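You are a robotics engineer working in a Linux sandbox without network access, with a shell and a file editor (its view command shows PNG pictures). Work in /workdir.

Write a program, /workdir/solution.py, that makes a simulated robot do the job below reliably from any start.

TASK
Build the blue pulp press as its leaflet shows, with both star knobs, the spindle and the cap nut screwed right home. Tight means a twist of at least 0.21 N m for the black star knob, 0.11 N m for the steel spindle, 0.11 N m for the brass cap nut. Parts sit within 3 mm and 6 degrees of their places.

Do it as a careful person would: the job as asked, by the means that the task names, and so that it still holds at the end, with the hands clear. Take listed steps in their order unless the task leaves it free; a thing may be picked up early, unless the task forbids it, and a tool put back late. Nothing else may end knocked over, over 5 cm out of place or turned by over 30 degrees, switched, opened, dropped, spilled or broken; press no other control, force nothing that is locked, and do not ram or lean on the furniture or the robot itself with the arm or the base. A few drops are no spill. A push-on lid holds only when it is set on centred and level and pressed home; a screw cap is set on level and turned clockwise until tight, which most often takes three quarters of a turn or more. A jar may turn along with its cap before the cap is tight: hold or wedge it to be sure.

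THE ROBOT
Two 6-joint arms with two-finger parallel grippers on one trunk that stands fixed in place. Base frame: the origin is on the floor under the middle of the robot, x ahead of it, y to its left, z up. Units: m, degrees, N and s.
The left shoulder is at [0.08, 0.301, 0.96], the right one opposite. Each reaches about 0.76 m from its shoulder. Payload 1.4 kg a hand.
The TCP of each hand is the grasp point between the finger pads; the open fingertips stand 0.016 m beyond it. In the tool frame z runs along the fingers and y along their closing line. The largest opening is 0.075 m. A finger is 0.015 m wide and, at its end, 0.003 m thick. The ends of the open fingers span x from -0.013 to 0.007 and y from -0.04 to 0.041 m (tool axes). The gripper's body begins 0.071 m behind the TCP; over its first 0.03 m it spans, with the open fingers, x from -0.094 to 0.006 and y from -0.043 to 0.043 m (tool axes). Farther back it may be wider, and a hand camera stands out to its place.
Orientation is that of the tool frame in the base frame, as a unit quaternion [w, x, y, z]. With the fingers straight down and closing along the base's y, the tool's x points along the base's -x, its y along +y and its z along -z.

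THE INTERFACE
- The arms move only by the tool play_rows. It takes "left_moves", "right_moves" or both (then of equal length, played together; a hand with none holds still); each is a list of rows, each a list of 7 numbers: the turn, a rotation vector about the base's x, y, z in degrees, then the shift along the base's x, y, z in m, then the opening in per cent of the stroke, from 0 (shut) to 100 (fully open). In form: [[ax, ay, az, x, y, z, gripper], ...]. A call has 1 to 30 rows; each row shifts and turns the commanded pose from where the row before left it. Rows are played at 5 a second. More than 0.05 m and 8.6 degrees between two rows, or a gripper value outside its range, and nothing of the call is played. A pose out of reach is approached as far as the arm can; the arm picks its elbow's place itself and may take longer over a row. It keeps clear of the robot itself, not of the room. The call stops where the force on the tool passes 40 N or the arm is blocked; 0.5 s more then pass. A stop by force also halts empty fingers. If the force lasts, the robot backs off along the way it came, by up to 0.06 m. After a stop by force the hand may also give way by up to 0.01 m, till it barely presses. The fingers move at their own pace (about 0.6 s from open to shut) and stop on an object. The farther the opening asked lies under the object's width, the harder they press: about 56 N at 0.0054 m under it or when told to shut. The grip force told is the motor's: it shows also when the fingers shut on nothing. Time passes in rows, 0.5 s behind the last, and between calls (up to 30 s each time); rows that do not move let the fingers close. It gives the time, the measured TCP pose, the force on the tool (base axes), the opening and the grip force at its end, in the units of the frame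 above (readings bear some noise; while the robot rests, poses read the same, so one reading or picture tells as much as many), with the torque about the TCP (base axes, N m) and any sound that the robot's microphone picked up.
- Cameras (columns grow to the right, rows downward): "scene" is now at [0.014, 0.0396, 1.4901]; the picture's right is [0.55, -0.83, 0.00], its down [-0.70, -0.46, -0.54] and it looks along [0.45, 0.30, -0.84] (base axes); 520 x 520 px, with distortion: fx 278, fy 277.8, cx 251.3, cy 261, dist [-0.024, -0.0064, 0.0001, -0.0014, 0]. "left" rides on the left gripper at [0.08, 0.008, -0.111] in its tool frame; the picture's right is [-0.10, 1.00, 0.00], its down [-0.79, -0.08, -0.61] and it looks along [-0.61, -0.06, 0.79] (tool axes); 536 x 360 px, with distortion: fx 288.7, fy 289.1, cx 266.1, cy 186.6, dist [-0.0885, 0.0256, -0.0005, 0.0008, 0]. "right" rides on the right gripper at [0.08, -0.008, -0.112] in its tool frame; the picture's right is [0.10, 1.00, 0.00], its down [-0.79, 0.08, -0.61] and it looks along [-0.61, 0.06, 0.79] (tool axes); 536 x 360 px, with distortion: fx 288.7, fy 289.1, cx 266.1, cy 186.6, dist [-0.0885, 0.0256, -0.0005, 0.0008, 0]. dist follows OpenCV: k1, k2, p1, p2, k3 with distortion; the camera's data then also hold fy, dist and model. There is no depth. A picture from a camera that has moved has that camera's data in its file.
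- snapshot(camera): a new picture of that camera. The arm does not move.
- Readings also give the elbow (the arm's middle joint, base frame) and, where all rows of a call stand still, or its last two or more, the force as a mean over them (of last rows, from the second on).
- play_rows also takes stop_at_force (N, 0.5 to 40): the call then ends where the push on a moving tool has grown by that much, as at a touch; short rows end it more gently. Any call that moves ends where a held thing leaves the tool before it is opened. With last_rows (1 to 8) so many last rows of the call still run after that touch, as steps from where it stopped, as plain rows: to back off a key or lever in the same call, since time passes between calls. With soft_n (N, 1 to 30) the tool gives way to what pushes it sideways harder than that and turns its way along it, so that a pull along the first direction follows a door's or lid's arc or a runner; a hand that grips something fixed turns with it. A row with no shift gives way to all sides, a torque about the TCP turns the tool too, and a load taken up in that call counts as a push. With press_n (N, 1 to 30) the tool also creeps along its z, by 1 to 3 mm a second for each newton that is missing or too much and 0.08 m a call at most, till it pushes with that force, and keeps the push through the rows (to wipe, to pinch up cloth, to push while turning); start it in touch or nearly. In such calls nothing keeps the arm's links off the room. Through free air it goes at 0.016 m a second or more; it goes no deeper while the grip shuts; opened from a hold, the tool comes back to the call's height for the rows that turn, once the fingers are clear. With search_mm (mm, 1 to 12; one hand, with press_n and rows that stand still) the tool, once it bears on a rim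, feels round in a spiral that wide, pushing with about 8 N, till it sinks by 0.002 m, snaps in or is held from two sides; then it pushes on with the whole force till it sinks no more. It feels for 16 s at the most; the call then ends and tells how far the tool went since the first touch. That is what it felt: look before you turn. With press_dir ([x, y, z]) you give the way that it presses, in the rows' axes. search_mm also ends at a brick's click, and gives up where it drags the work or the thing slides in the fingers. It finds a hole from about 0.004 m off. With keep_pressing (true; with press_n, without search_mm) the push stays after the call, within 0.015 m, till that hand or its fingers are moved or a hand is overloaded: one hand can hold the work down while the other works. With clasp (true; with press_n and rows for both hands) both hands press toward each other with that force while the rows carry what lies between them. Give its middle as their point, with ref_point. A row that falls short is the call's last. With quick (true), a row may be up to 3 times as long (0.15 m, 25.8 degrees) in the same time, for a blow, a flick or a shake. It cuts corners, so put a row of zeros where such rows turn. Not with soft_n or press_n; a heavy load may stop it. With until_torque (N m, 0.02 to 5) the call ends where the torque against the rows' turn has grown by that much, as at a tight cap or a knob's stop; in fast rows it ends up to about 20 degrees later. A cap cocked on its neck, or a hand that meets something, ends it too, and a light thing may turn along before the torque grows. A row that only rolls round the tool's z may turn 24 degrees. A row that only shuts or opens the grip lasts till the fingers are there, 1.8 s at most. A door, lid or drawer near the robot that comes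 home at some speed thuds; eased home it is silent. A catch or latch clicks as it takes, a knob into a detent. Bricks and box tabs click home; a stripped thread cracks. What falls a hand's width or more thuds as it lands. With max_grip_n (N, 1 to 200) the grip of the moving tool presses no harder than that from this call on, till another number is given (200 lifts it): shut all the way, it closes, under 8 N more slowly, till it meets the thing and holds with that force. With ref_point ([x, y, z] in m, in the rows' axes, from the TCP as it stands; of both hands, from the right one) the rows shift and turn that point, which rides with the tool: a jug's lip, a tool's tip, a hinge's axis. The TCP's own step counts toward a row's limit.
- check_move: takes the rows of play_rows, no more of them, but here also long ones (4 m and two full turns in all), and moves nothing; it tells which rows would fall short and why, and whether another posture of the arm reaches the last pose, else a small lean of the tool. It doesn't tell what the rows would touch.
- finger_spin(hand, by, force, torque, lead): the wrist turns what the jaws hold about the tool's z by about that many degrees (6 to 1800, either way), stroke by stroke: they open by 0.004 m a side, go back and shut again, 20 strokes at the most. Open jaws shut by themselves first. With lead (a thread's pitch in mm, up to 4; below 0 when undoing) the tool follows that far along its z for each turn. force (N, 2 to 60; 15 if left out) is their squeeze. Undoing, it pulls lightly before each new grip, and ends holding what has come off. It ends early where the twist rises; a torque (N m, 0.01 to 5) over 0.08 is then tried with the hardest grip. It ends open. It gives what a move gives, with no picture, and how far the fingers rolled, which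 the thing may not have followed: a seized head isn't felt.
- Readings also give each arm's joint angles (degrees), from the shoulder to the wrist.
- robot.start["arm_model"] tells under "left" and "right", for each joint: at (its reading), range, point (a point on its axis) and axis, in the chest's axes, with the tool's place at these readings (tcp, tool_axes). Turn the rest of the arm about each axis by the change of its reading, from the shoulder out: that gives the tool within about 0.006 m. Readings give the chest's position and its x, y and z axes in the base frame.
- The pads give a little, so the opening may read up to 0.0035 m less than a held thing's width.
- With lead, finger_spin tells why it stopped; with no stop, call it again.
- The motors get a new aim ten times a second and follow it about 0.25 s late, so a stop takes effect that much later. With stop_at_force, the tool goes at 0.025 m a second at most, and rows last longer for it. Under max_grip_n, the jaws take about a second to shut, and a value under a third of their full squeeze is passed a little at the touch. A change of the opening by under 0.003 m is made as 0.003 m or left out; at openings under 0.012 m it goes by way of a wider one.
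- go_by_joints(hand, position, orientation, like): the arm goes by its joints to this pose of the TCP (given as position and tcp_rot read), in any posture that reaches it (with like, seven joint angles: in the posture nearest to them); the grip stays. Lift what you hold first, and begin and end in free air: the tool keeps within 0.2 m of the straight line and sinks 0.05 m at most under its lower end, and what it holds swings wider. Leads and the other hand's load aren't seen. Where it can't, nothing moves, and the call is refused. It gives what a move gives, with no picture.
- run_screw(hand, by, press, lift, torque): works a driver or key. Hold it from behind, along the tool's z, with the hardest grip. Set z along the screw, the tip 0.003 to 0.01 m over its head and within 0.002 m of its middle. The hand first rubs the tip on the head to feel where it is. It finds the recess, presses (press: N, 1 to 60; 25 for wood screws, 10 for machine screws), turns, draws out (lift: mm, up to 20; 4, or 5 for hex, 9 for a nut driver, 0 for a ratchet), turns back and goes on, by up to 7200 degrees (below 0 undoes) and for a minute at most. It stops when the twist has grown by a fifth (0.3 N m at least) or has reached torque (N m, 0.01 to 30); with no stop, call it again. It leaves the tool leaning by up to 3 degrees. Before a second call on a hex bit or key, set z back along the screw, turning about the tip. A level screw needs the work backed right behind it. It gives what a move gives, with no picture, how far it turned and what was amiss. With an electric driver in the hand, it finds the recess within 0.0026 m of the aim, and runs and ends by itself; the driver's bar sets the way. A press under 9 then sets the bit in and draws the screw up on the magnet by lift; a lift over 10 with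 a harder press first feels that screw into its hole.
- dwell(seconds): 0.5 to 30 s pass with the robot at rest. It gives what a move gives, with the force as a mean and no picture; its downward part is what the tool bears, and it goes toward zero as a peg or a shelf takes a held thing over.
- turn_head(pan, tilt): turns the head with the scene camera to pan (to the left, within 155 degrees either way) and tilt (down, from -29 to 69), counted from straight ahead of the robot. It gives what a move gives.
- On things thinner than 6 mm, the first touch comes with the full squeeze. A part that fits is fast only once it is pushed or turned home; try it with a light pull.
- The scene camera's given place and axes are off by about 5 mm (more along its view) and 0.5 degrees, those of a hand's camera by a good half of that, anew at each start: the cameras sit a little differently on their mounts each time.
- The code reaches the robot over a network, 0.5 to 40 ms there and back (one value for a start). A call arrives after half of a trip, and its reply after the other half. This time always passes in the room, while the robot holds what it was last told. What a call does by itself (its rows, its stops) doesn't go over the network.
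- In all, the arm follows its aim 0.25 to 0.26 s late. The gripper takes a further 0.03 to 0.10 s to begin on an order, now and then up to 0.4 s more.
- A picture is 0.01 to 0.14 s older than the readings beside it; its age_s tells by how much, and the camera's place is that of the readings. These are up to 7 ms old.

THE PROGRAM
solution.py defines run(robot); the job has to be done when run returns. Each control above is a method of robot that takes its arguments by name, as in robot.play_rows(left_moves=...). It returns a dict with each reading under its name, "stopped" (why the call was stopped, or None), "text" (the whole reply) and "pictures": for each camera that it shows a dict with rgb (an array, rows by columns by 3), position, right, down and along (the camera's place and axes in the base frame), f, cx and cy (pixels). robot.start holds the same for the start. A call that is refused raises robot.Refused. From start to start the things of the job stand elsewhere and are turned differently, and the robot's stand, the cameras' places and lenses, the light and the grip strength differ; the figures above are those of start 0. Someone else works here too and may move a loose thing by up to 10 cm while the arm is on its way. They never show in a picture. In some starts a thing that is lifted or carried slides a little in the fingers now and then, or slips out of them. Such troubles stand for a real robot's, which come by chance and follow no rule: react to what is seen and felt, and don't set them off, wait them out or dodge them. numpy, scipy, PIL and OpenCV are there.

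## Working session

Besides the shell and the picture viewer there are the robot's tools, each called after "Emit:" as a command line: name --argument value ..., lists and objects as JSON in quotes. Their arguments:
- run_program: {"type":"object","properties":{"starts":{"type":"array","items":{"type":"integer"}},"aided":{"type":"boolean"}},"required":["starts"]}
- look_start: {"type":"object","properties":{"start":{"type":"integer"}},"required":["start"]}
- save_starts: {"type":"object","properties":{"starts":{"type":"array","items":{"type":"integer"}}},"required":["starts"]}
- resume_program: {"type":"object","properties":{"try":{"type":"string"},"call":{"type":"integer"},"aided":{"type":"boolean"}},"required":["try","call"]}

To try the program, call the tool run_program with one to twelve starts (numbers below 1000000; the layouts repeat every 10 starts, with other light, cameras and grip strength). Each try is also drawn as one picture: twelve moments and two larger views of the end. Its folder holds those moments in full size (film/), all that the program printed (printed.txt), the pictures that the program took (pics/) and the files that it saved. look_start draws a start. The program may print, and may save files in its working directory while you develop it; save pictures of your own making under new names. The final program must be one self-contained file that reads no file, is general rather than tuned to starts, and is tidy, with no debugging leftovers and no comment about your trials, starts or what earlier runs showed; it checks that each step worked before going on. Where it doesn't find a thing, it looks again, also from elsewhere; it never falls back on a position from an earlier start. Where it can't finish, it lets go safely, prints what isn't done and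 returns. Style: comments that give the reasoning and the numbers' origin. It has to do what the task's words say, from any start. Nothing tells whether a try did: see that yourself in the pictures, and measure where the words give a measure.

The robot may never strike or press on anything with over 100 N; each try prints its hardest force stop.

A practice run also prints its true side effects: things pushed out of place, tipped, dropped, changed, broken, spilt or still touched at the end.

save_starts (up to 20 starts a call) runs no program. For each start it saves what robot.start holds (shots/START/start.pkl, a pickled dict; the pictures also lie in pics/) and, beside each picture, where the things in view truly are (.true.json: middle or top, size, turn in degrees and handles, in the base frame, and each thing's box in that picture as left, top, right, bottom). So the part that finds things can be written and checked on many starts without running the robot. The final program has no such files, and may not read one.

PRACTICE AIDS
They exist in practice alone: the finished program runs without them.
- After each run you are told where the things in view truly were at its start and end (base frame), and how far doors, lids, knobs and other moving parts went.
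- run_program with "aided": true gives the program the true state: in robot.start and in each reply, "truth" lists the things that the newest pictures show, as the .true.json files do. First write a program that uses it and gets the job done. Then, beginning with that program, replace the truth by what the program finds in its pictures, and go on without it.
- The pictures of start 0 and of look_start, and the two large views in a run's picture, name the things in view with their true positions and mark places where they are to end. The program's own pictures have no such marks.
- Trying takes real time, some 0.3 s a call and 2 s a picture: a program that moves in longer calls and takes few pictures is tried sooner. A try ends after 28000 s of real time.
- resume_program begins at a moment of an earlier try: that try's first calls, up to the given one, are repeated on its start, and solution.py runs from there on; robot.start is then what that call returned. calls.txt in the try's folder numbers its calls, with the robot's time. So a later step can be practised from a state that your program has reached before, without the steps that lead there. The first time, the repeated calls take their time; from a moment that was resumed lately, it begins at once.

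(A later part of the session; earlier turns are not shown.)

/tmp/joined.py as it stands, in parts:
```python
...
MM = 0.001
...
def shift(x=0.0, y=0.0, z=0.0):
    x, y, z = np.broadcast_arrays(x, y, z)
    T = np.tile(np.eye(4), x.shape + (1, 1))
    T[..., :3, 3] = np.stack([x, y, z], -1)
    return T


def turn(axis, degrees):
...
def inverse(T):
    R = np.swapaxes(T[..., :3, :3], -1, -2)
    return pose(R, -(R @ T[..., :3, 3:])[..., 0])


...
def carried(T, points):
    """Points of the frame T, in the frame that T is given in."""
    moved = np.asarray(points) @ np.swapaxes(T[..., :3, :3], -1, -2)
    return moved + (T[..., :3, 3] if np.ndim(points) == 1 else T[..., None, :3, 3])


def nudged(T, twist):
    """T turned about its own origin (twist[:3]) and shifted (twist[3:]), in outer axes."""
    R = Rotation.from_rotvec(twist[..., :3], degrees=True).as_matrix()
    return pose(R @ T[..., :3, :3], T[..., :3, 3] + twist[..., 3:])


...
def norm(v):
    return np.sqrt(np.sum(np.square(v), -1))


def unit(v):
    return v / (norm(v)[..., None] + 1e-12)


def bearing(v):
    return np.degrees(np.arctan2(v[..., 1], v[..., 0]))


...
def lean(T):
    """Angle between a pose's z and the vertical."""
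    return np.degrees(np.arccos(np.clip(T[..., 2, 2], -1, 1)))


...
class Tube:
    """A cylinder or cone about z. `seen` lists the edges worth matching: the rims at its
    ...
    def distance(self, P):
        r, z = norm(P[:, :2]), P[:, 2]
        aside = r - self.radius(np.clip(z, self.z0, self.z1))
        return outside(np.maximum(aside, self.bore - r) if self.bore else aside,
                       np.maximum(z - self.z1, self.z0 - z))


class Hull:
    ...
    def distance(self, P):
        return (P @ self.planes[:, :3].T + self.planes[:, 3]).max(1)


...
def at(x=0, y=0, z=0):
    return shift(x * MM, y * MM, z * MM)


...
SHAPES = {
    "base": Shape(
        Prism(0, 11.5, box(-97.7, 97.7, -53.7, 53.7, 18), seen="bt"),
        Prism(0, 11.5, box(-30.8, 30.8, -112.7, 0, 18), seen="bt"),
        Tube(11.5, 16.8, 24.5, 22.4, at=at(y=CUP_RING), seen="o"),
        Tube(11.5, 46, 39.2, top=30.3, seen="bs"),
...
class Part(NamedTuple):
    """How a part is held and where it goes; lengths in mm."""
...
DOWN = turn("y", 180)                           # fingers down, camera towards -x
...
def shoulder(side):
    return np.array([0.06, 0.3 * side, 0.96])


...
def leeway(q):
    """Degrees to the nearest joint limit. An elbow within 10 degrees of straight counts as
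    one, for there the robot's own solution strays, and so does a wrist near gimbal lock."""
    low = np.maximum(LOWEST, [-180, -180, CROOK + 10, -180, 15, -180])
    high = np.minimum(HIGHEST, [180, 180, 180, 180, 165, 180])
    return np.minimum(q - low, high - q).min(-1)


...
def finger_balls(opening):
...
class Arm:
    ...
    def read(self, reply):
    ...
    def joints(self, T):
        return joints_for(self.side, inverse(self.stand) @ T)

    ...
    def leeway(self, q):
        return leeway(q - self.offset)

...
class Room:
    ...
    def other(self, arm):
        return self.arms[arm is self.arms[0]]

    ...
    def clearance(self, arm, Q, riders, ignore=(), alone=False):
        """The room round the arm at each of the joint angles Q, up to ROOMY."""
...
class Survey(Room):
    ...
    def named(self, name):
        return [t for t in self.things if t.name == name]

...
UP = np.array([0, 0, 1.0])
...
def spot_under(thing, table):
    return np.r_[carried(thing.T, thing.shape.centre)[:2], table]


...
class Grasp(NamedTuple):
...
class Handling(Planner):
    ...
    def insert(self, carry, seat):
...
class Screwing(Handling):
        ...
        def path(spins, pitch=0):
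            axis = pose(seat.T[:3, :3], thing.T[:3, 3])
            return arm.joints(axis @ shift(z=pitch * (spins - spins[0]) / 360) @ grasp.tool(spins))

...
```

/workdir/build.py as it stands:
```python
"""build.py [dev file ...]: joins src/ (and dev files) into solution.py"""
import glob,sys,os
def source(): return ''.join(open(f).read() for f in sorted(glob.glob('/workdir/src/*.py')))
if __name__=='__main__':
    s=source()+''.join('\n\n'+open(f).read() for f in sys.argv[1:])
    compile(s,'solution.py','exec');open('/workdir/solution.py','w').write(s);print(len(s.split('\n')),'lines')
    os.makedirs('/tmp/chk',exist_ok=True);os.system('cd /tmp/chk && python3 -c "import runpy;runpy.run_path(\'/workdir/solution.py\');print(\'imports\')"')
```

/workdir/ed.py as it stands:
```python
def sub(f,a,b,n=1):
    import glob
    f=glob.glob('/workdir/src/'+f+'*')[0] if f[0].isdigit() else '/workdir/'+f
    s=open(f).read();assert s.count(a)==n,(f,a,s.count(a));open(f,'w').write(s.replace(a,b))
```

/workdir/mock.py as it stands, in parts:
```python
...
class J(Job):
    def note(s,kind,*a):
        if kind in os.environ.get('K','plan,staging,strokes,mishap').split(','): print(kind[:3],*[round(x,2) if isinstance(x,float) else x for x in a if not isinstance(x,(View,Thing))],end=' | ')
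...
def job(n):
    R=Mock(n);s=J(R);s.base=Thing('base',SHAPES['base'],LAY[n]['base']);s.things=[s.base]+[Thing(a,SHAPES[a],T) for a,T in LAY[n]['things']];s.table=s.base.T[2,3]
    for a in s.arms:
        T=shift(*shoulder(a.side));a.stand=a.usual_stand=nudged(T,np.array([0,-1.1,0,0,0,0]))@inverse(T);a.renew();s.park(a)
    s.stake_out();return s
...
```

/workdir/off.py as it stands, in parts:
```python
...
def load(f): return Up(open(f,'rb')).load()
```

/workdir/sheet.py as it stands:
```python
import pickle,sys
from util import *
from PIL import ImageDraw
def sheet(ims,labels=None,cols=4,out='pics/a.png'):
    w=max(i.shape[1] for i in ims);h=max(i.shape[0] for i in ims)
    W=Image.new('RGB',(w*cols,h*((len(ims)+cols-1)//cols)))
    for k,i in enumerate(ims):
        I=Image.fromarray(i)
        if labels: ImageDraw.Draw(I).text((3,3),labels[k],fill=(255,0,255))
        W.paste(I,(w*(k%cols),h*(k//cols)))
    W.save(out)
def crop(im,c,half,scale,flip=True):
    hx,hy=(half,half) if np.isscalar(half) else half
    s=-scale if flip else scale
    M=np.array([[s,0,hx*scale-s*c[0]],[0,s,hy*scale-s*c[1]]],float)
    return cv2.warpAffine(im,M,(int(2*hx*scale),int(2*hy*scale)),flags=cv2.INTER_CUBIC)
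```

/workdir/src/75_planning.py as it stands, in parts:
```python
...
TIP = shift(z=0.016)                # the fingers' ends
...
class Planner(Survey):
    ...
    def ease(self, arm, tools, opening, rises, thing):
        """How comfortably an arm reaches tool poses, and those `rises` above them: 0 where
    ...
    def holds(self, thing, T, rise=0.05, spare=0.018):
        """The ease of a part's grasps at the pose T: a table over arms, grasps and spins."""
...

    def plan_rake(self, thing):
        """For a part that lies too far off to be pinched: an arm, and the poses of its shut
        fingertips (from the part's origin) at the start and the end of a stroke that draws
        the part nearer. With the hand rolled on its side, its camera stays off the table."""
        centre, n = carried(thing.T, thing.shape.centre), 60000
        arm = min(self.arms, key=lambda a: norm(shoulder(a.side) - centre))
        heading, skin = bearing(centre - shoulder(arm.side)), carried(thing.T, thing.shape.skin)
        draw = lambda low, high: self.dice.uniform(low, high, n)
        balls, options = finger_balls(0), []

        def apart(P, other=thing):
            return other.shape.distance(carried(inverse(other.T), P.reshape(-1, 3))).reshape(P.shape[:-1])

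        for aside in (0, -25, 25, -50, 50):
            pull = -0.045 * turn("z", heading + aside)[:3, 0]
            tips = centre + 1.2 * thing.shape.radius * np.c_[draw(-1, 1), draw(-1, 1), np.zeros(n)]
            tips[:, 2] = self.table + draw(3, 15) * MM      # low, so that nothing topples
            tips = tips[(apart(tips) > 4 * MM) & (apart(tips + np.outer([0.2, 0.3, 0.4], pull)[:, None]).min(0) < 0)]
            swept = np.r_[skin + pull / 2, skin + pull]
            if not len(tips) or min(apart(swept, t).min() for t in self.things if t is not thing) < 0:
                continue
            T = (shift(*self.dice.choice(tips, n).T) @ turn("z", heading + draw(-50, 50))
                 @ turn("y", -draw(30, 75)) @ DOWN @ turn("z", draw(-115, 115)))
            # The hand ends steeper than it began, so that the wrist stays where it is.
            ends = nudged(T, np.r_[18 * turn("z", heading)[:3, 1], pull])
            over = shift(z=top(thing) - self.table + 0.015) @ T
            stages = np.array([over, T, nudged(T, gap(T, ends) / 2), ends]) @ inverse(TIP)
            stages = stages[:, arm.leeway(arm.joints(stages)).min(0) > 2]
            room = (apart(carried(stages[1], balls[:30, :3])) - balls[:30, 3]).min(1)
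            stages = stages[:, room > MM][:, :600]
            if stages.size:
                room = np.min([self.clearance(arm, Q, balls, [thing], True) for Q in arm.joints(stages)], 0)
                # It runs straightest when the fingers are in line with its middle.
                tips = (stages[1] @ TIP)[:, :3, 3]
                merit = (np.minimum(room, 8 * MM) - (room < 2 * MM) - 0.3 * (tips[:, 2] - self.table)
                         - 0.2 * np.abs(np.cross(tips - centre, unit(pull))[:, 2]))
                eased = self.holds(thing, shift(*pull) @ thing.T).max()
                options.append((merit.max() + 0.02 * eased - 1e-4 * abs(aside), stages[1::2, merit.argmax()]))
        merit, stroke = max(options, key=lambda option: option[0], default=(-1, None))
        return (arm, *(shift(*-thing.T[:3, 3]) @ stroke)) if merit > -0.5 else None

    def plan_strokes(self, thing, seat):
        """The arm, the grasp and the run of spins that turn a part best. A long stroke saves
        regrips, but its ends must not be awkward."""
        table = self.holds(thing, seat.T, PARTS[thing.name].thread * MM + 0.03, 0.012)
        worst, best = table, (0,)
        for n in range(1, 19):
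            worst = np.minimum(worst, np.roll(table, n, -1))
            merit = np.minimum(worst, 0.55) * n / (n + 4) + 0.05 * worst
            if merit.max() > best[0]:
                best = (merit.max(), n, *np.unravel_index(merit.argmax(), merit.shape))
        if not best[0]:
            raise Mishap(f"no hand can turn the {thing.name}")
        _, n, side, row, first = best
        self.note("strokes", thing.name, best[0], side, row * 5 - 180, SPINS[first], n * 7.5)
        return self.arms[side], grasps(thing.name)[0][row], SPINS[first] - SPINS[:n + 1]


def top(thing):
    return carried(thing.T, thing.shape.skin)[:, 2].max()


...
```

```bash
cd /workdir && cat rk.py | head -40; cat mock.py; python3 - <<'E'
import pickle,numpy as np
L=pickle.load(open('lays.pkl','rb'))
print(type(L),type(L[0]))
E
```

```text
from mock import *
def prep(n,name):
    s=job(n);os.environ['N']='none';hosts={'base':s.base}
    for nm,part in PARTS.items():
        if nm==name:break
        for t,pl in zip(s.named(nm),part.seats):t.attach(s.base);t.T=hosts[part.host].T@pl;hosts[nm]=t
    return s,s.named(name)[0]
if __name__=='__main__':
  for n,name in((2,'spindle'),(9,'wheel')):
    s,thing=prep(n,name) if 0 else (lambda s:(s,s.named(name)[0]))(job(n));print(s.holds(thing,thing.T).max());centre=carried(thing.T,thing.shape.centre)
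    arm=min(s.arms,key=lambda a:norm(shoulder(a.side)-centre));N=300000;draw=lambda a,b:s.dice.uniform(a,b,N)
    pull=unit((shoulder(arm.side)-centre)*[1,1,0]);A=np.c_[draw(-50,50),draw(30,85),draw(-115,115)]
    T=turn('z',bearing(-pull)+A[:,0])@turn('y',-A[:,1])@DOWN@turn('z',A[:,2]);r=thing.shape.radius
    tip=np.c_[centre[0]+draw(-r,r),centre[1]+draw(-r,r),draw(s.table+.003,top(thing))];T[:,:3,3]=tip-.016*T[:,:3,2]
    ok=(arm.leeway(arm.joints(T))>0)&(arm.leeway(arm.joints(shift(z=.02)@T))>0);T,A,tip=T[ok],A[ok],tip[ok];B=finger_balls(0.)[:30]
    def depth(T):return (thing.shape.distance(carried(inverse(thing.T)@T,B[:,:3]).reshape(-1,3)).reshape(len(T),-1)-B[:,3]).min(1)
    print(name,len(T));ok=depth(T)>.0015;T,A,tip=T[ok],A[ok],tip[ok];bite=-depth(shift(*pull*.012)@T);ok=bite>.001;T,A,tip,bite=T[ok],A[ok],tip[ok],bite[ok];print(len(T))
    c=s.clearance(arm,arm.joints(T),finger_balls(0.),[thing],True);ok=c>.004;print(ok.sum())
    for i in np.argsort(-bite*ok)[:8]:print(A[i].round(),((tip[i]-centre)@np.array([-pull,np.cross(UP,-pull),UP]).T*1e3).round(),round(bite[i]*1e3,1),round(c[i]*1e3),arm.joints(T[i]).round())
"""mock.py layout...: runs the job on a kinematic stand-in (no pictures, no contacts)"""
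from off import *
import solution as S, traceback
LAY=pickle.load(open('/workdir/lays.pkl','rb'))
class Stop(Exception):pass
class Mock:
    class Refused(Exception):pass
    def __init__(s,n):
        s.start=pickle.load(open(f'/workdir/shots/{n}/start.pkl','rb'));s.r=dict(s.start,stopped=None);s.t=0;s.calls=0;s.pics=0
        s.cmd={};s.q={};s.width=0
        for k,side in SIDES.items():
            w,x,y,z=s.start[k+'_tcp_rot'];s.cmd[k]=pose(Rotation.from_quat([x,y,z,w]).as_matrix(),s.start[k+'_position']);s.q[k]=joints_for(side,s.cmd[k])
    def snapshot(s,camera): s.pics+=1;return s.start
    def play_rows(s,**k):
        s.calls+=1;s.r=dict(s.r,stopped=None)
        for nm,side in SIDES.items():
            rows=k.get(nm+'_moves') or []
            assert len(rows)<=30
            for row in rows:
                row=np.array(row);assert norm(row[:3])<=8.6 and norm(row[3:6])<=.05 and 0<=row[6]<=100
                s.cmd[nm]=nudged(s.cmd[nm],row[:6]);a=joints_for(side,s.cmd[nm])
                f=np.array([.45,.3+2.4*norm((s.cmd[nm][:3,3]-shoulder(side))[:2]),1,.8,.85,.8]);s.q[nm]=np.clip(s.q[nm],a-f,a+f);s.t+=.2
            if rows:
                s.t+=.5;T=tool_pose(side,s.q[nm]);x,y,z,w=Rotation.from_matrix(T[:3,:3]).as_quat()
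                s.r[nm+'_tcp_rot']=[w,x,y,z];s.r[nm+'_position']=T[:3,3];s.r[nm+'_grip_width']=max(row[6]*.00075,s.width)if row[6]==0 else row[6]*.00075
                s.r[nm+'_moment']=[0,0,.7 if len(rows)==3 and row[6]==0 else 0]
        return s.r
def fake_fit(views,subjects,things,freedom,*a): return {t:1 for t in subjects},{t:100 for t in subjects},{}
S.fit=fake_fit;S.hunt=lambda *a:None;S.slopes=lambda r:None
S.Survey.match_spindle=lambda s,*a:(9,s.named('spindle')[0]);S.Survey.find_again=lambda s,t:print('AGAIN',t.name,end=' | ')
S.print=lambda *a:None
class J(Job):
    def note(s,kind,*a):
        if kind in os.environ.get('K','plan,staging,strokes,mishap').split(','): print(kind[:3],*[round(x,2) if isinstance(x,float) else x for x in a if not isinstance(x,(View,Thing))],end=' | ')
    def recover(s,seat):
        if s.setbacks>1:raise Mishap('x') if s.setbacks<0 else Stop()
        Job.recover(s,seat)
    def surround(s,arm,thing,grasp,*a): s.robot.width=grasp.width-.001;return Job.surround(s,arm,thing,grasp,*a)
    def advance(s,thing,seat):
        if thing.name in os.environ.get('N',thing.name).split(','):
            try:return Job.advance(s,thing,seat)
            except (Mishap,Stop) as e:
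                print('FAIL',thing.name,e)
                for a in s.arms:a.held=None
        thing.attach(s.base);thing.T=seat.T;return True
    def rake(s,thing,arm,a,b): print('RAKE',thing.name,arm.joints(shift(*thing.T[:3,3])@a).round(),((a@TIP)[:3,3]*1e3).round(),(((b-a)@TIP)[:3,3]*1e3).round(),end=' | ');Job.rake(s,thing,arm,a,b)
def job(n):
    R=Mock(n);s=J(R);s.base=Thing('base',SHAPES['base'],LAY[n]['base']);s.things=[s.base]+[Thing(a,SHAPES[a],T) for a,T in LAY[n]['things']];s.table=s.base.T[2,3]
    for a in s.arms:
        T=shift(*shoulder(a.side));a.stand=a.usual_stand=nudged(T,np.array([0,-1.1,0,0,0,0]))@inverse(T);a.renew();s.park(a)
    s.stake_out();return s
if __name__=='__main__':
  for n in map(int,sys.argv[1:]):
    s=job(n);t0=time.time();print('layout',n)
    try:s.build();s.finish()
    except Exception:traceback.print_exc()
    print('  t',round(s.robot.t),'calls',s.robot.calls,'pics',s.robot.pics,'cpu',round(time.time()-t0))
<class 'dict'> <class 'dict'>
```

```bash
cd /workdir && cat > /tmp/p.py <<'E'
import sys;sys.path.insert(0,'/workdir')
from ed import sub
# spindle sizes and seats
sub('20','''Tube(0, 2, 4.8, top=6.4, seen="b"), Tube(2, 37, 6.5, seen="s"), Tube(37, 53, 14.2),
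        Tube(53, 76, 4.9, seen="ts"), Tube(76, 86, 2.9, seen="ts")),''','''Tube(0, 2, 4.8, top=6.4, seen="b"), Tube(2, 36.2, 6.5, seen="s"), Tube(36.2, 51.6, 14.2),
        Tube(51.6, 74.4, 4.9, seen="ts"), Tube(74.4, 86, 2.8, seen="ts")),''')
sub('20','''Part(47, 29, 30, 0.8, "yoke", [at(z=-15)], 37, 1, thread=16, pitch=3, tight=0.11)''','''Part(46, 29, 30, 0.8, "yoke", [at(z=-10.2)], 32.2, 1, thread=11.4, pitch=2, tight=0.11)''')
sub('20','[at(z=53)], 33, 1)','[at(z=52)], 34, 1)')
sub('20','[at(z=77)], 9, 1,','[at(z=76)], 10, 1,')
sub('70','at(z=-45)','at(z=-44)')
sub('75','''Grasp(at(16, z=45) @ turn("y", -90) @ turn("z", roll) @ pinch, 16 * MM)''','''Grasp(at(16, z=44) @ turn("y", -90) @ turn("z", roll) @ pinch, 15.5 * MM)''')
sub('75','at(z=68) @','at(z=66.5) @')
# forearm
sub('30','''fore = [(-58 * (1 - z / 252), 0, z, 40) for z in range(0, 250, 50)] + [(0, 0, 252, 43)]
    pitch = [(0, 0, 74, 35),''','''fore = [(-58 * (1 - z / 252), 0, z, r) for z, r in (
        (0, 42), (45, 42), (90, 42), (130, 42), (165, 42), (198, 48), (226, 51), (252, 51))]
    pitch = [(0, 0, 74, 39),''')
sub('50','''if reply["stopped"] or "out of reach" in reply["text"]:''','''if reply["stopped"] or any(words in reply["text"] for words in ("out of reach", "leant on")):''')
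E
python3 /tmp/p.py; cat > lay3.py <<'E'
from off import *
LAY=pickle.load(open('/workdir/lays.pkl','rb'))
names=None
for n in range(10):
    B=LAY[n]['base'];o=[]
    for a,T in LAY[n]['things']:
        if a in('leaflet',):continue
        c=carried(T,SHAPES[a].centre);d=min(norm((c-shoulder(s))[:2]) for s in (1,-1));p=carried(inverse(B),c)
        o.append('%s %.2f(%d,%d)'%(a[:3],d,p[0]*100,p[1]*100))
    print(n,B[:2,3].round(2),round(bearing(B[:3,0])),' '.join(o))
E
python3 lay3.py; grep -h "leant on" -r runs/023_start49/calls.txt | head -3; python3 - <<'E'
import sys;sys.path.insert(0,'/workdir')
from off import *
import re
for f in sorted(glob.glob('runs/02[123]_*/calls.pkl')):
    for i,(n,k,r) in enumerate(load(f)['calls']):
        for l in r.get('text','').split('\n'):
            if 'leant' in l: print(f[5:16],i,r['stopped'],l[:260])
E
```

```text
0 [0.41 0.39] -45 yok 0.35(13,-16) hol 0.46(16,0) ram 0.37(-22,5) whe 0.52(30,-14) kno 0.50(23,-4) kno 0.59(29,2) nut 0.59(22,11) dis 0.19(-16,-12) bas 0.43(-9,10) dis 0.21(-3,-17) cup 0.22(-26,-10) pil 0.39(13,-9) pil 0.45(-1,11) spi 0.52(12,10)
1 [ 0.51 -0.12] -90 yok 0.27(8,-19) hol 0.45(15,0) ram 0.58(-24,10) whe 0.36(35,-13) kno 0.33(22,-12) kno 0.58(33,10) nut 0.46(22,1) dis 0.33(-25,-16) bas 0.49(-17,-2) dis 0.39(-9,-16) cup 0.48(-29,1) pil 0.60(0,12) pil 0.63(31,16) spi 0.55(15,10)
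2 [ 0.56 -0.07] -89 yok 0.36(11,-16) hol 0.50(16,0) ram 0.59(-20,6) whe 0.38(31,-13) kno 0.48(22,-2) kno 0.42(22,-8) nut 0.56(29,5) dis 0.38(-22,-15) bas 0.48(-20,-4) dis 0.43(-6,-19) cup 0.47(-30,-2) pil 0.56(24,5) pil 0.49(35,-2) spi 0.72(1,18)
3 [ 0.52 -0.06] -89 yok 0.31(31,-15) hol 0.46(16,0) ram 0.57(-31,11) whe 0.62(31,15) kno 0.36(27,-9) kno 0.45(31,-1) nut 0.46(39,-2) dis 0.38(-18,-11) bas 0.51(-15,1) dis 0.35(3,-17) cup 0.46(-25,0) pil 0.56(23,10) pil 0.32(10,-16) spi 0.47(16,1)
4 [ 0.52 -0.02] -90 yok 0.35(10,-15) hol 0.47(16,0) ram 0.60(-14,11) whe 0.33(33,-13) kno 0.42(22,-4) kno 0.53(36,6) nut 0.59(31,12) dis 0.31(-27,-15) bas 0.47(-18,-1) dis 0.38(-15,-11) cup 0.63(-23,16) pil 0.49(26,3) pil 0.33(24,-13) spi 0.58(21,11)
5 [ 0.52 -0.02] -90 yok 0.33(10,-17) hol 0.47(16,0) ram 0.56(-29,9) whe 0.32(32,-14) kno 0.47(27,1) kno 0.40(23,-5) nut 0.49(35,2) dis 0.37(-19,-10) bas 0.55(-17,7) dis 0.39(-4,-18) cup 0.40(-30,-6) pil 0.62(3,11) pil 0.38(12,-10) spi 0.58(19,12)
6 [0.51 0.14] -89 yok 0.41(12,-16) hol 0.49(17,-4) ram 0.49(-29,2) whe 0.55(35,9) kno 0.54(26,5) kno 0.35(36,-10) nut 0.62(26,13) dis 0.35(-26,-11) bas 0.45(-15,0) dis 0.29(-5,-18) cup 0.34(-14,-10) pil 0.33(27,-16) pil 0.61(0,13) spi 0.65(19,14)
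7 [0.52 0.03] -90 yok 0.36(9,-18) hol 0.48(16,0) ram 0.46(-28,0) whe 0.31(31,-14) kno 0.42(37,-4) kno 0.44(30,-2) nut 0.44(24,-2) dis 0.29(-21,-17) bas 0.44(-15,-3) dis 0.36(-5,-16) cup 0.61(-22,14) pil 0.47(20,0) pil 0.60(-2,8) spi 0.58(15,9)
8 [ 0.57 -0.13] -91 yok 0.31(19,-20) hol 0.52(18,0) ram 0.66(-30,13) whe 0.45(35,-9) kno 0.39(16,-11) kno 0.43(24,-7) nut 0.58(28,6) dis 0.40(-23,-16) bas 0.52(-24,-2) dis 0.45(-12,-17) cup 0.60(-14,2) pil 0.39(5,-14) pil 0.35(0,-20) spi 0.61(15,10)
9 [0.49 0.32] -45 yok 0.42(10,-15) hol 0.54(17,-3) ram 0.39(-28,8) whe 0.73(27,15) kno 0.60(13,11) kno 0.67(32,-2) nut 0.59(24,-4) dis 0.22(-18,-12) bas 0.35(-16,1) dis 0.26(-7,-17) cup 0.47(-7,10) pil 0.30(-1,-20) pil 0.47(16,-21) spi 0.51(13,-3)
023_start42 74 None the right forearm leant on something, up to 11 N
023_start42 75 None the right forearm leant on something, up to 11 N
023_start42 77 stopped in row 15 (right hand): the arm was blocked (hand on something outside); the commanded pose is now the measured one the right wrist leant on something, up to 23 N
023_start42 82 stopped in row 8 (right hand): the arm was blocked (hand on something outside); the commanded pose is now the measured one the right wrist leant on something, up to 25 N
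023_start42 87 None the right wrist leant on something, up to 14 N
023_start42 89 None the right wrist leant on something, up to 10 N
023_start42 519 None the right forearm leant on something, up to 8 N
023_start49 75 None the left forearm leant on something, up to 5 N
023_start49 76 None the left forearm leant on something, up to 5 N
023_start49 94 None the left forearm leant on something, up to 7 N
023_start49 95 None the left forearm leant on something, up to 5 N
023_start49 96 None the left forearm leant on something, up to 5 N
023_start49 97 None the left forearm leant on something, up to 7 N
023_start49 98 None the left forearm leant on something, up to 8 N
023_start49 99 None the left forearm leant on something, up to 8 N
023_start49 119 None the left forearm leant on something, up to 7 N
023_start49 120 None the left forearm leant on something, up to 6 N
023_start49 121 None the left forearm leant on something, up to 9 N
023_start49 122 None the left forearm leant on something, up to 8 N
023_start49 123 None the left forearm leant on something, up to 11 N
023_start49 124 None the left forearm leant on something, up to 10 N
023_start49 142 None the left forearm leant on something, up to 5 N
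023_start49 143 None the left forearm leant on something, up to 5 N
023_start49 144 None the left forearm leant on something, up to 4 N
023_start49 145 None the left forearm leant on something, up to 4 N
023_start49 162 None the left forearm leant on something, up to 6 N
023_start49 164 None the left forearm leant on something, up to 5 N
023_start49 165 None the left forearm leant on something, up to 5 N
023_start49 166 None the left forearm leant on something, up to 5 N
023_start49 167 None the left forearm leant on something, up to 6 N
```

```bash
cd /workdir && cat > /tmp/p.py <<'E'
import sys;sys.path.insert(0,'/workdir')
import re
f='/workdir/src/75_planning.py';s=open(f).read()
a=s.index('    def plan_rake');b=s.index('    def plan_strokes')
s=s[:a]+'''    def plan_rake(self, thing):
        """For a part that lies too far off to be pinched: an arm, and its poses (from the
        part's origin) at the start and the end of a stroke that draws the part nearer with the
        shut fingertips. With the hand rolled on its side, its camera stays off the table."""
        centre, n = spot_under(thing, self.table), 100000
        arm = min(self.arms, key=lambda a: norm(shoulder(a.side) - centre))
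        heading, skin = bearing(centre - shoulder(arm.side)), carried(thing.T, thing.shape.skin)
        draw = lambda low, high: self.dice.uniform(low, high, n)
        balls, options = finger_balls(0), []
        over = shift(z=top(thing) - self.table + 0.012)

        def apart(P, other=thing):
            return other.shape.distance(carried(inverse(other.T), P.reshape(-1, 3))).reshape(P.shape[:-1])

        for aside in (0, -20, 20, -40, 40, -60, 60):
            way = -turn("z", heading + aside)[:3, 0]
            pull = way * (0.045 if abs(aside) < 30 else 0.03)
            if min(apart(np.r_[skin + pull / 2, skin + pull], t).min() for t in self.things if t is not thing) < 0:
                continue
            # Walls to push on: in line with the middle, and so low that nothing topples.
            P = centre + np.outer(draw(-1, 1) * thing.shape.radius, way) + np.outer(draw(2, 9) * MM, UP)
            P = P[(apart(P) > 0) & (apart(P + MM * way) < 0)]
            T = turn("z", heading + draw(-50, 50)) @ turn("y", -draw(25, 80)) @ DOWN @ turn("z", draw(-115, 115))
            T[:, :3, 3] = self.dice.choice(P, n) + np.c_[draw(-9, 9), draw(-9, 9), draw(0, 3)] * MM - 4 * MM * way
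            # The hand ends steeper than it began, so that the wrist stays where it is.
            steeper = np.r_[220 * np.cos(np.radians(aside)) * norm(pull) * turn("z", heading)[:3, 1], pull]
            stages = np.array([over @ T, T, nudged(T, steeper / 2), nudged(T, steeper)]) @ inverse(TIP)
            stages = stages[:, arm.leeway(arm.joints(stages)).min(0) > 2][:, :4000]
            B = carried(stages[1], balls[:38, :3])
            spare = (apart(B) - balls[:38, 3]).min(1)
            depth = balls[:38, 3] - apart(B + 8 * MM * way)
            off = B[np.arange(len(B)), depth.argmax(1)] - centre
            # The fingers must come down clear of the part, and then bite well into its wall.
            merit = (np.minimum(depth.max(1), 4 * MM) + np.minimum(spare, 3 * MM)
                     - 0.3 * np.abs(np.cross(off, way)[:, 2]) - 0.3 * np.maximum(off[:, 2] - 6 * MM, 0))
            best = [k for k in np.argsort(-merit) if spare[k] > 1.5 * MM and merit[k] > 3 * MM][:400]
            if best:
                room = np.min([self.clearance(arm, Q, balls, [thing], True) for Q in arm.joints(stages[:, best])], 0)
                merit = merit[best] + np.minimum(room, 8 * MM) - (room < 2.5 * MM)
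                eased = self.holds(thing, shift(*pull) @ thing.T).max()
                self.note("rake", aside, len(best), merit.max() * 1e3, room[merit.argmax()] * 1e3, eased)
                options.append((merit.max() + 0.01 * eased - 5e-5 * abs(aside), stages[1::2, best[merit.argmax()]]))
        merit, stroke = max(options, key=lambda option: option[0], default=(-1, None))
        return (arm, *(shift(*-thing.T[:3, 3]) @ stroke)) if merit > -0.5 else None

'''+s[b:]
open(f,'w').write(s)
E
python3 /tmp/p.py; cat > rk5.py <<'E'
from mock import *
os.environ['K']='rake'
def show(s,thing):
    t0=time.time();h=s.holds(thing,thing.T).max();r=s.plan_rake(thing);print('\n',thing.name,'holds',round(h,2),'cpu',round(time.time()-t0,1))
    if r:
        arm,a,b=r;T=shift(*thing.T[:3,3])@a;c=spot_under(thing,s.table);H=turn('z',bearing(c-shoulder(arm.side)))[:3,:3]
        print('   tip',(((T@TIP)[:3,3]-c)@H*1e3).round(),'pull',(((b-a)@TIP)[:3,3]@H*1e3).round(),'tilt',round(180-lean(T)),'q',arm.joints(T).round(),arm.joints(shift(*thing.T[:3,3])@b).round())
if __name__=='__main__':
  s=job(9);show(s,s.named('wheel')[0])
  s=job(2);show(s,s.named('spindle')[0])
  for name in ('knob','nut','cup','disc','dish','yoke','wheel'):
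    s=job(6);t=s.named(name)[0];t.T=shift(0.06+0.725*np.cos(.15),-.3+.725*np.sin(.15),s.table);s.fences=[];show(s,t)
E
python3 rk5.py
```

```text
rak 0 2 -1006.0 -9.62 0.33 | rak -20 3 -1013.08 -17.48 0.42 | rak 20 5 -1004.74 -8.14 0.37 | rak 40 3 -1013.35 -16.91 0.0 | rak 60 6 -1015.29 -18.51 0.0 | 
 wheel holds 0.0 cpu 3.7
rak -60 2 -1047.64 -50.8 0.0 | rak 60 2 -1040.79 -44.27 0.24 | 
 spindle holds 0.23 cpu 3.7
rak 60 1 -1013.9 -17.02 0.0 | 
 knob holds 0.0 cpu 4.2
rak -40 17 11.25 9.92 0.0 | rak 40 6 -1035.29 -39.49 0.02 | rak -60 122 11.72 9.53 0.0 | rak 60 140 12.64 9.36 0.0 | 
 nut holds 0.0 cpu 3.8
   tip [18. 22.  9.] pull [-15. -26.   0.] tilt 62 q [ 15.  95.  28.  -3.  96. -80.] [ 13.  87.  42.  -6.  93. -81.]

 cup holds 0.0 cpu 3.9
rak -60 4 -1014.71 -18.68 0.0 | rak 60 5 -1026.26 -29.89 0.0 | 
 disc holds 0.0 cpu 3.0

 dish holds 0.0 cpu 5.2
rak -40 1 -1062.82 -65.96 0.0 | rak -60 16 11.21 7.37 0.0 | rak 60 19 7.96 3.71 0.0 | 
 yoke holds 0.0 cpu 4.8
   tip [  8. -28.   6.] pull [-15.  26.   0.] tilt 63 q [ 0. 92. 36. -9. 79. 82.] [  3.  85.  48. -11.  81.  83.]
rak 0 2 11.54 8.84 0.92 | rak -20 2 11.13 8.43 0.92 | rak 20 2 12.01 8.77 0.92 | rak -40 5 12.63 7.41 0.8 | rak 40 4 11.23 8.66 0.81 | rak -60 4 9.61 6.31 0.0 | rak 60 8 11.08 8.5 0.03 | 
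 wheel holds 0.0 cpu 3.4
   tip [-23.  -1.   8.] pull [-45.  -0.  -0.] tilt 44 q [ 6. 87. 27. 22. 95. 69.] [ 6. 78. 39. 29. 95. 69.]
```

```bash
cd /workdir && cat > /tmp/p.py <<'E'
f='/workdir/src/75_planning.py';s=open(f).read()
a=s.index('    def plan_rake');b=s.index('    def plan_strokes')
s=s[:a]+'''    def plan_rake(self, thing):
        """For a part that lies too far off to be pinched: an arm, and its poses (from the
        part's origin) at the start and the end of a stroke that draws the part nearer with the
        shut fingertips. With the hand rolled on its side, its camera stays off the table."""
        centre, skin = spot_under(thing, self.table), carried(thing.T, thing.shape.skin)
        arm = min(self.arms, key=lambda a: norm(shoulder(a.side) - centre))
        heading, balls, options = bearing(centre - shoulder(arm.side)), finger_balls(0), []

        def stages(X):
            # The hand ends steeper than it began, so that the wrist stays where it is.
            yaw, tilt, roll, along, across, up = X.T
            T = (shift(*centre) @ turn("z", heading + aside) @ at(along, across, up)
                 @ turn("z", yaw - aside) @ turn("y", -tilt) @ DOWN @ turn("z", roll))
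            twist = np.r_[-220 * np.cross(UP, pull), pull]
            over = shift(z=top(thing) - self.table + 0.012)
            return np.array([over @ T, T, nudged(T, twist / 2), nudged(T, twist)]) @ inverse(TIP)

        def merit(X):
            """The worst of a stroke's margins: 0 where it just works, and 1 with ease."""
            T = stages(X)
            Q, B, r = arm.joints(T), carried(T[1], balls[:38, :3]), balls[:38, 3]
            spare = np.minimum(apart(thing, B), apart(thing, B + 8 * MM * UP)) - r
            bite = r - apart(thing, B + 8 * MM * unit(pull))
            touch = (B[np.arange(len(B)), bite.argmax(1)] - centre) / MM
            room = np.min([self.clearance(arm, q, balls, [thing], True) for q in Q], 0)
            # The push goes through the part's middle, and so low that nothing topples.
            margins = np.minimum([
                (arm.leeway(Q).min(0) - 2) / 3, (room / MM - 3) / 5, (spare.min(1) / MM - 1) / 2.5,
                (bite.max(1) / MM - 2) / 3, 1.5 - np.abs(np.cross(touch, unit(pull))[:, 2]) / 4,
                (12 - touch[:, 2]) / 5], 1)
            return margins.min(0) + 0.1 * margins.mean(0) - 0.1

        reach = thing.shape.radius / MM + 8
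        low, high = np.array([[-50, 25, -115, -reach, -10, 3], [50, 80, 115, reach, 10, 12]])
        for aside in (0, -20, 20, -40, 40, -60, 60):
            pull = -turn("z", heading + aside)[:3, 0] * (0.045 if abs(aside) < 30 else 0.03)
            if min(apart(t, np.r_[skin + pull / 2, skin + pull]).min()
                   for t in self.things if t is not thing) < 0:
                continue
            X = self.dice.uniform(low, high, (40000, 6))
            T = stages(X)[:2]
            tips = carried(T[1], TIP[:3, 3])
            X = X[(arm.leeway(arm.joints(T)).min(0) > 0) & (apart(thing, tips) > 2 * MM)
                  & (apart(thing, tips + 9 * MM * unit(pull)) < 2 * MM)][:600]
            for scatter in np.geomspace(0.06, 0.01, 8) if len(X) else ():
                best = X[np.argsort(-merit(X))[:25]]
                X = np.r_[best, self.dice.choice(best, 200) + self.dice.normal(0, scatter, (200, 6)) * (high - low)]
            if len(X) and (worst := merit(X[:1])[0]) > 0:
                eased = self.holds(thing, shift(*pull) @ thing.T).max()
                self.note("rake", aside, worst, eased)
                options.append((worst + min(eased, 0.5) - abs(aside) / 100, stages(X[:1])[1::2, 0]))
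        if options:
            return arm, *(shift(*-thing.T[:3, 3]) @ max(options, key=lambda option: option[0])[1])
        return None

'''+s[b:]
s=s.replace('''def top(thing):''','''def apart(thing, P):
    """The distances of points from a thing."""
    return thing.shape.distance(carried(inverse(thing.T), P.reshape(-1, 3))).reshape(P.shape[:-1])


def top(thing):''')
open(f,'w').write(s)
E
python3 /tmp/p.py; python3 rk5.py
```

```text
rak 0 0.19 0.33 | rak -20 0.19 0.42 | rak 20 0.11 0.37 | rak -40 0.16 0.0 | rak 40 0.25 0.0 | rak 60 0.17 0.0 | 
 wheel holds 0.0 cpu 5.7
   tip [-20.  -4.   8.] pull [-45.   0.  -0.] tilt 51 q [ 10.  88.  31.  12.  97. -65.] [ 11.  77.  46.  17.  96. -64.]
rak -60 0.23 0.0 | 
 spindle holds 0.23 cpu 7.4
   tip [  9. -25.   8.] pull [-15.  26.  -0.] tilt 52 q [ 10.  89.  33.   7.  79. 101.] [ 11.  84.  43.   5.  76. 106.]
rak -60 0.17 0.0 | rak 60 0.29 0.0 | 
 knob holds 0.0 cpu 4.8
   tip [11. 25.  9.] pull [-15. -26.   0.] tilt 69 q [ 18.  97.  28. -12. 108. -66.] [ 16.  90.  43. -17. 108. -72.]
rak -40 0.24 0.0 | rak 40 0.3 0.02 | rak -60 0.62 0.0 | rak 60 0.69 0.0 | 
 nut holds 0.0 cpu 4.5
   tip [ 8. 22.  7.] pull [-15. -26.  -0.] tilt 62 q [ 16.  94.  30.  -4. 102. -70.] [ 15.  87.  42.  -7. 103. -75.]

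 cup holds 0.0 cpu 4.3
rak -60 0.34 0.0 | rak 60 0.09 0.0 | 
 disc holds 0.0 cpu 3.8
   tip [ 18. -36.  13.] pull [-15.  26.  -0.] tilt 64 q [ 1. 94. 28. -5. 84. 65.] [ 3. 87. 41. -8. 83. 70.]
rak -60 0.18 0.0 | rak 60 0.25 0.0 | 
 dish holds 0.0 cpu 4.8
   tip [10. 27. 12.] pull [-15. -26.  -0.] tilt 63 q [ 11.  86.  45. -12.  83. -69.] [ 10.  81.  51. -10.  85. -74.]
rak -60 0.21 0.0 | rak 60 0.19 0.0 | 
 yoke holds 0.0 cpu 4.7
   tip [  8. -27.   7.] pull [-15.  26.  -0.] tilt 66 q [  1.  91.  42. -17.  81.  83.] [  3.  85.  52. -19.  81.  88.]
rak 0 0.29 0.92 | rak -20 0.28 0.92 | rak 20 0.32 0.92 | rak -40 0.32 0.8 | rak 40 0.42 0.81 | rak -60 0.48 0.0 | rak 60 0.46 0.03 | 
 wheel holds 0.0 cpu 4.3
   tip [-21.   4.   9.] pull [-45.  -0.   0.] tilt 49 q [  8.  85.  33.  16.  74. -62.] [  8.  77.  43.  24.  74. -62.]
```

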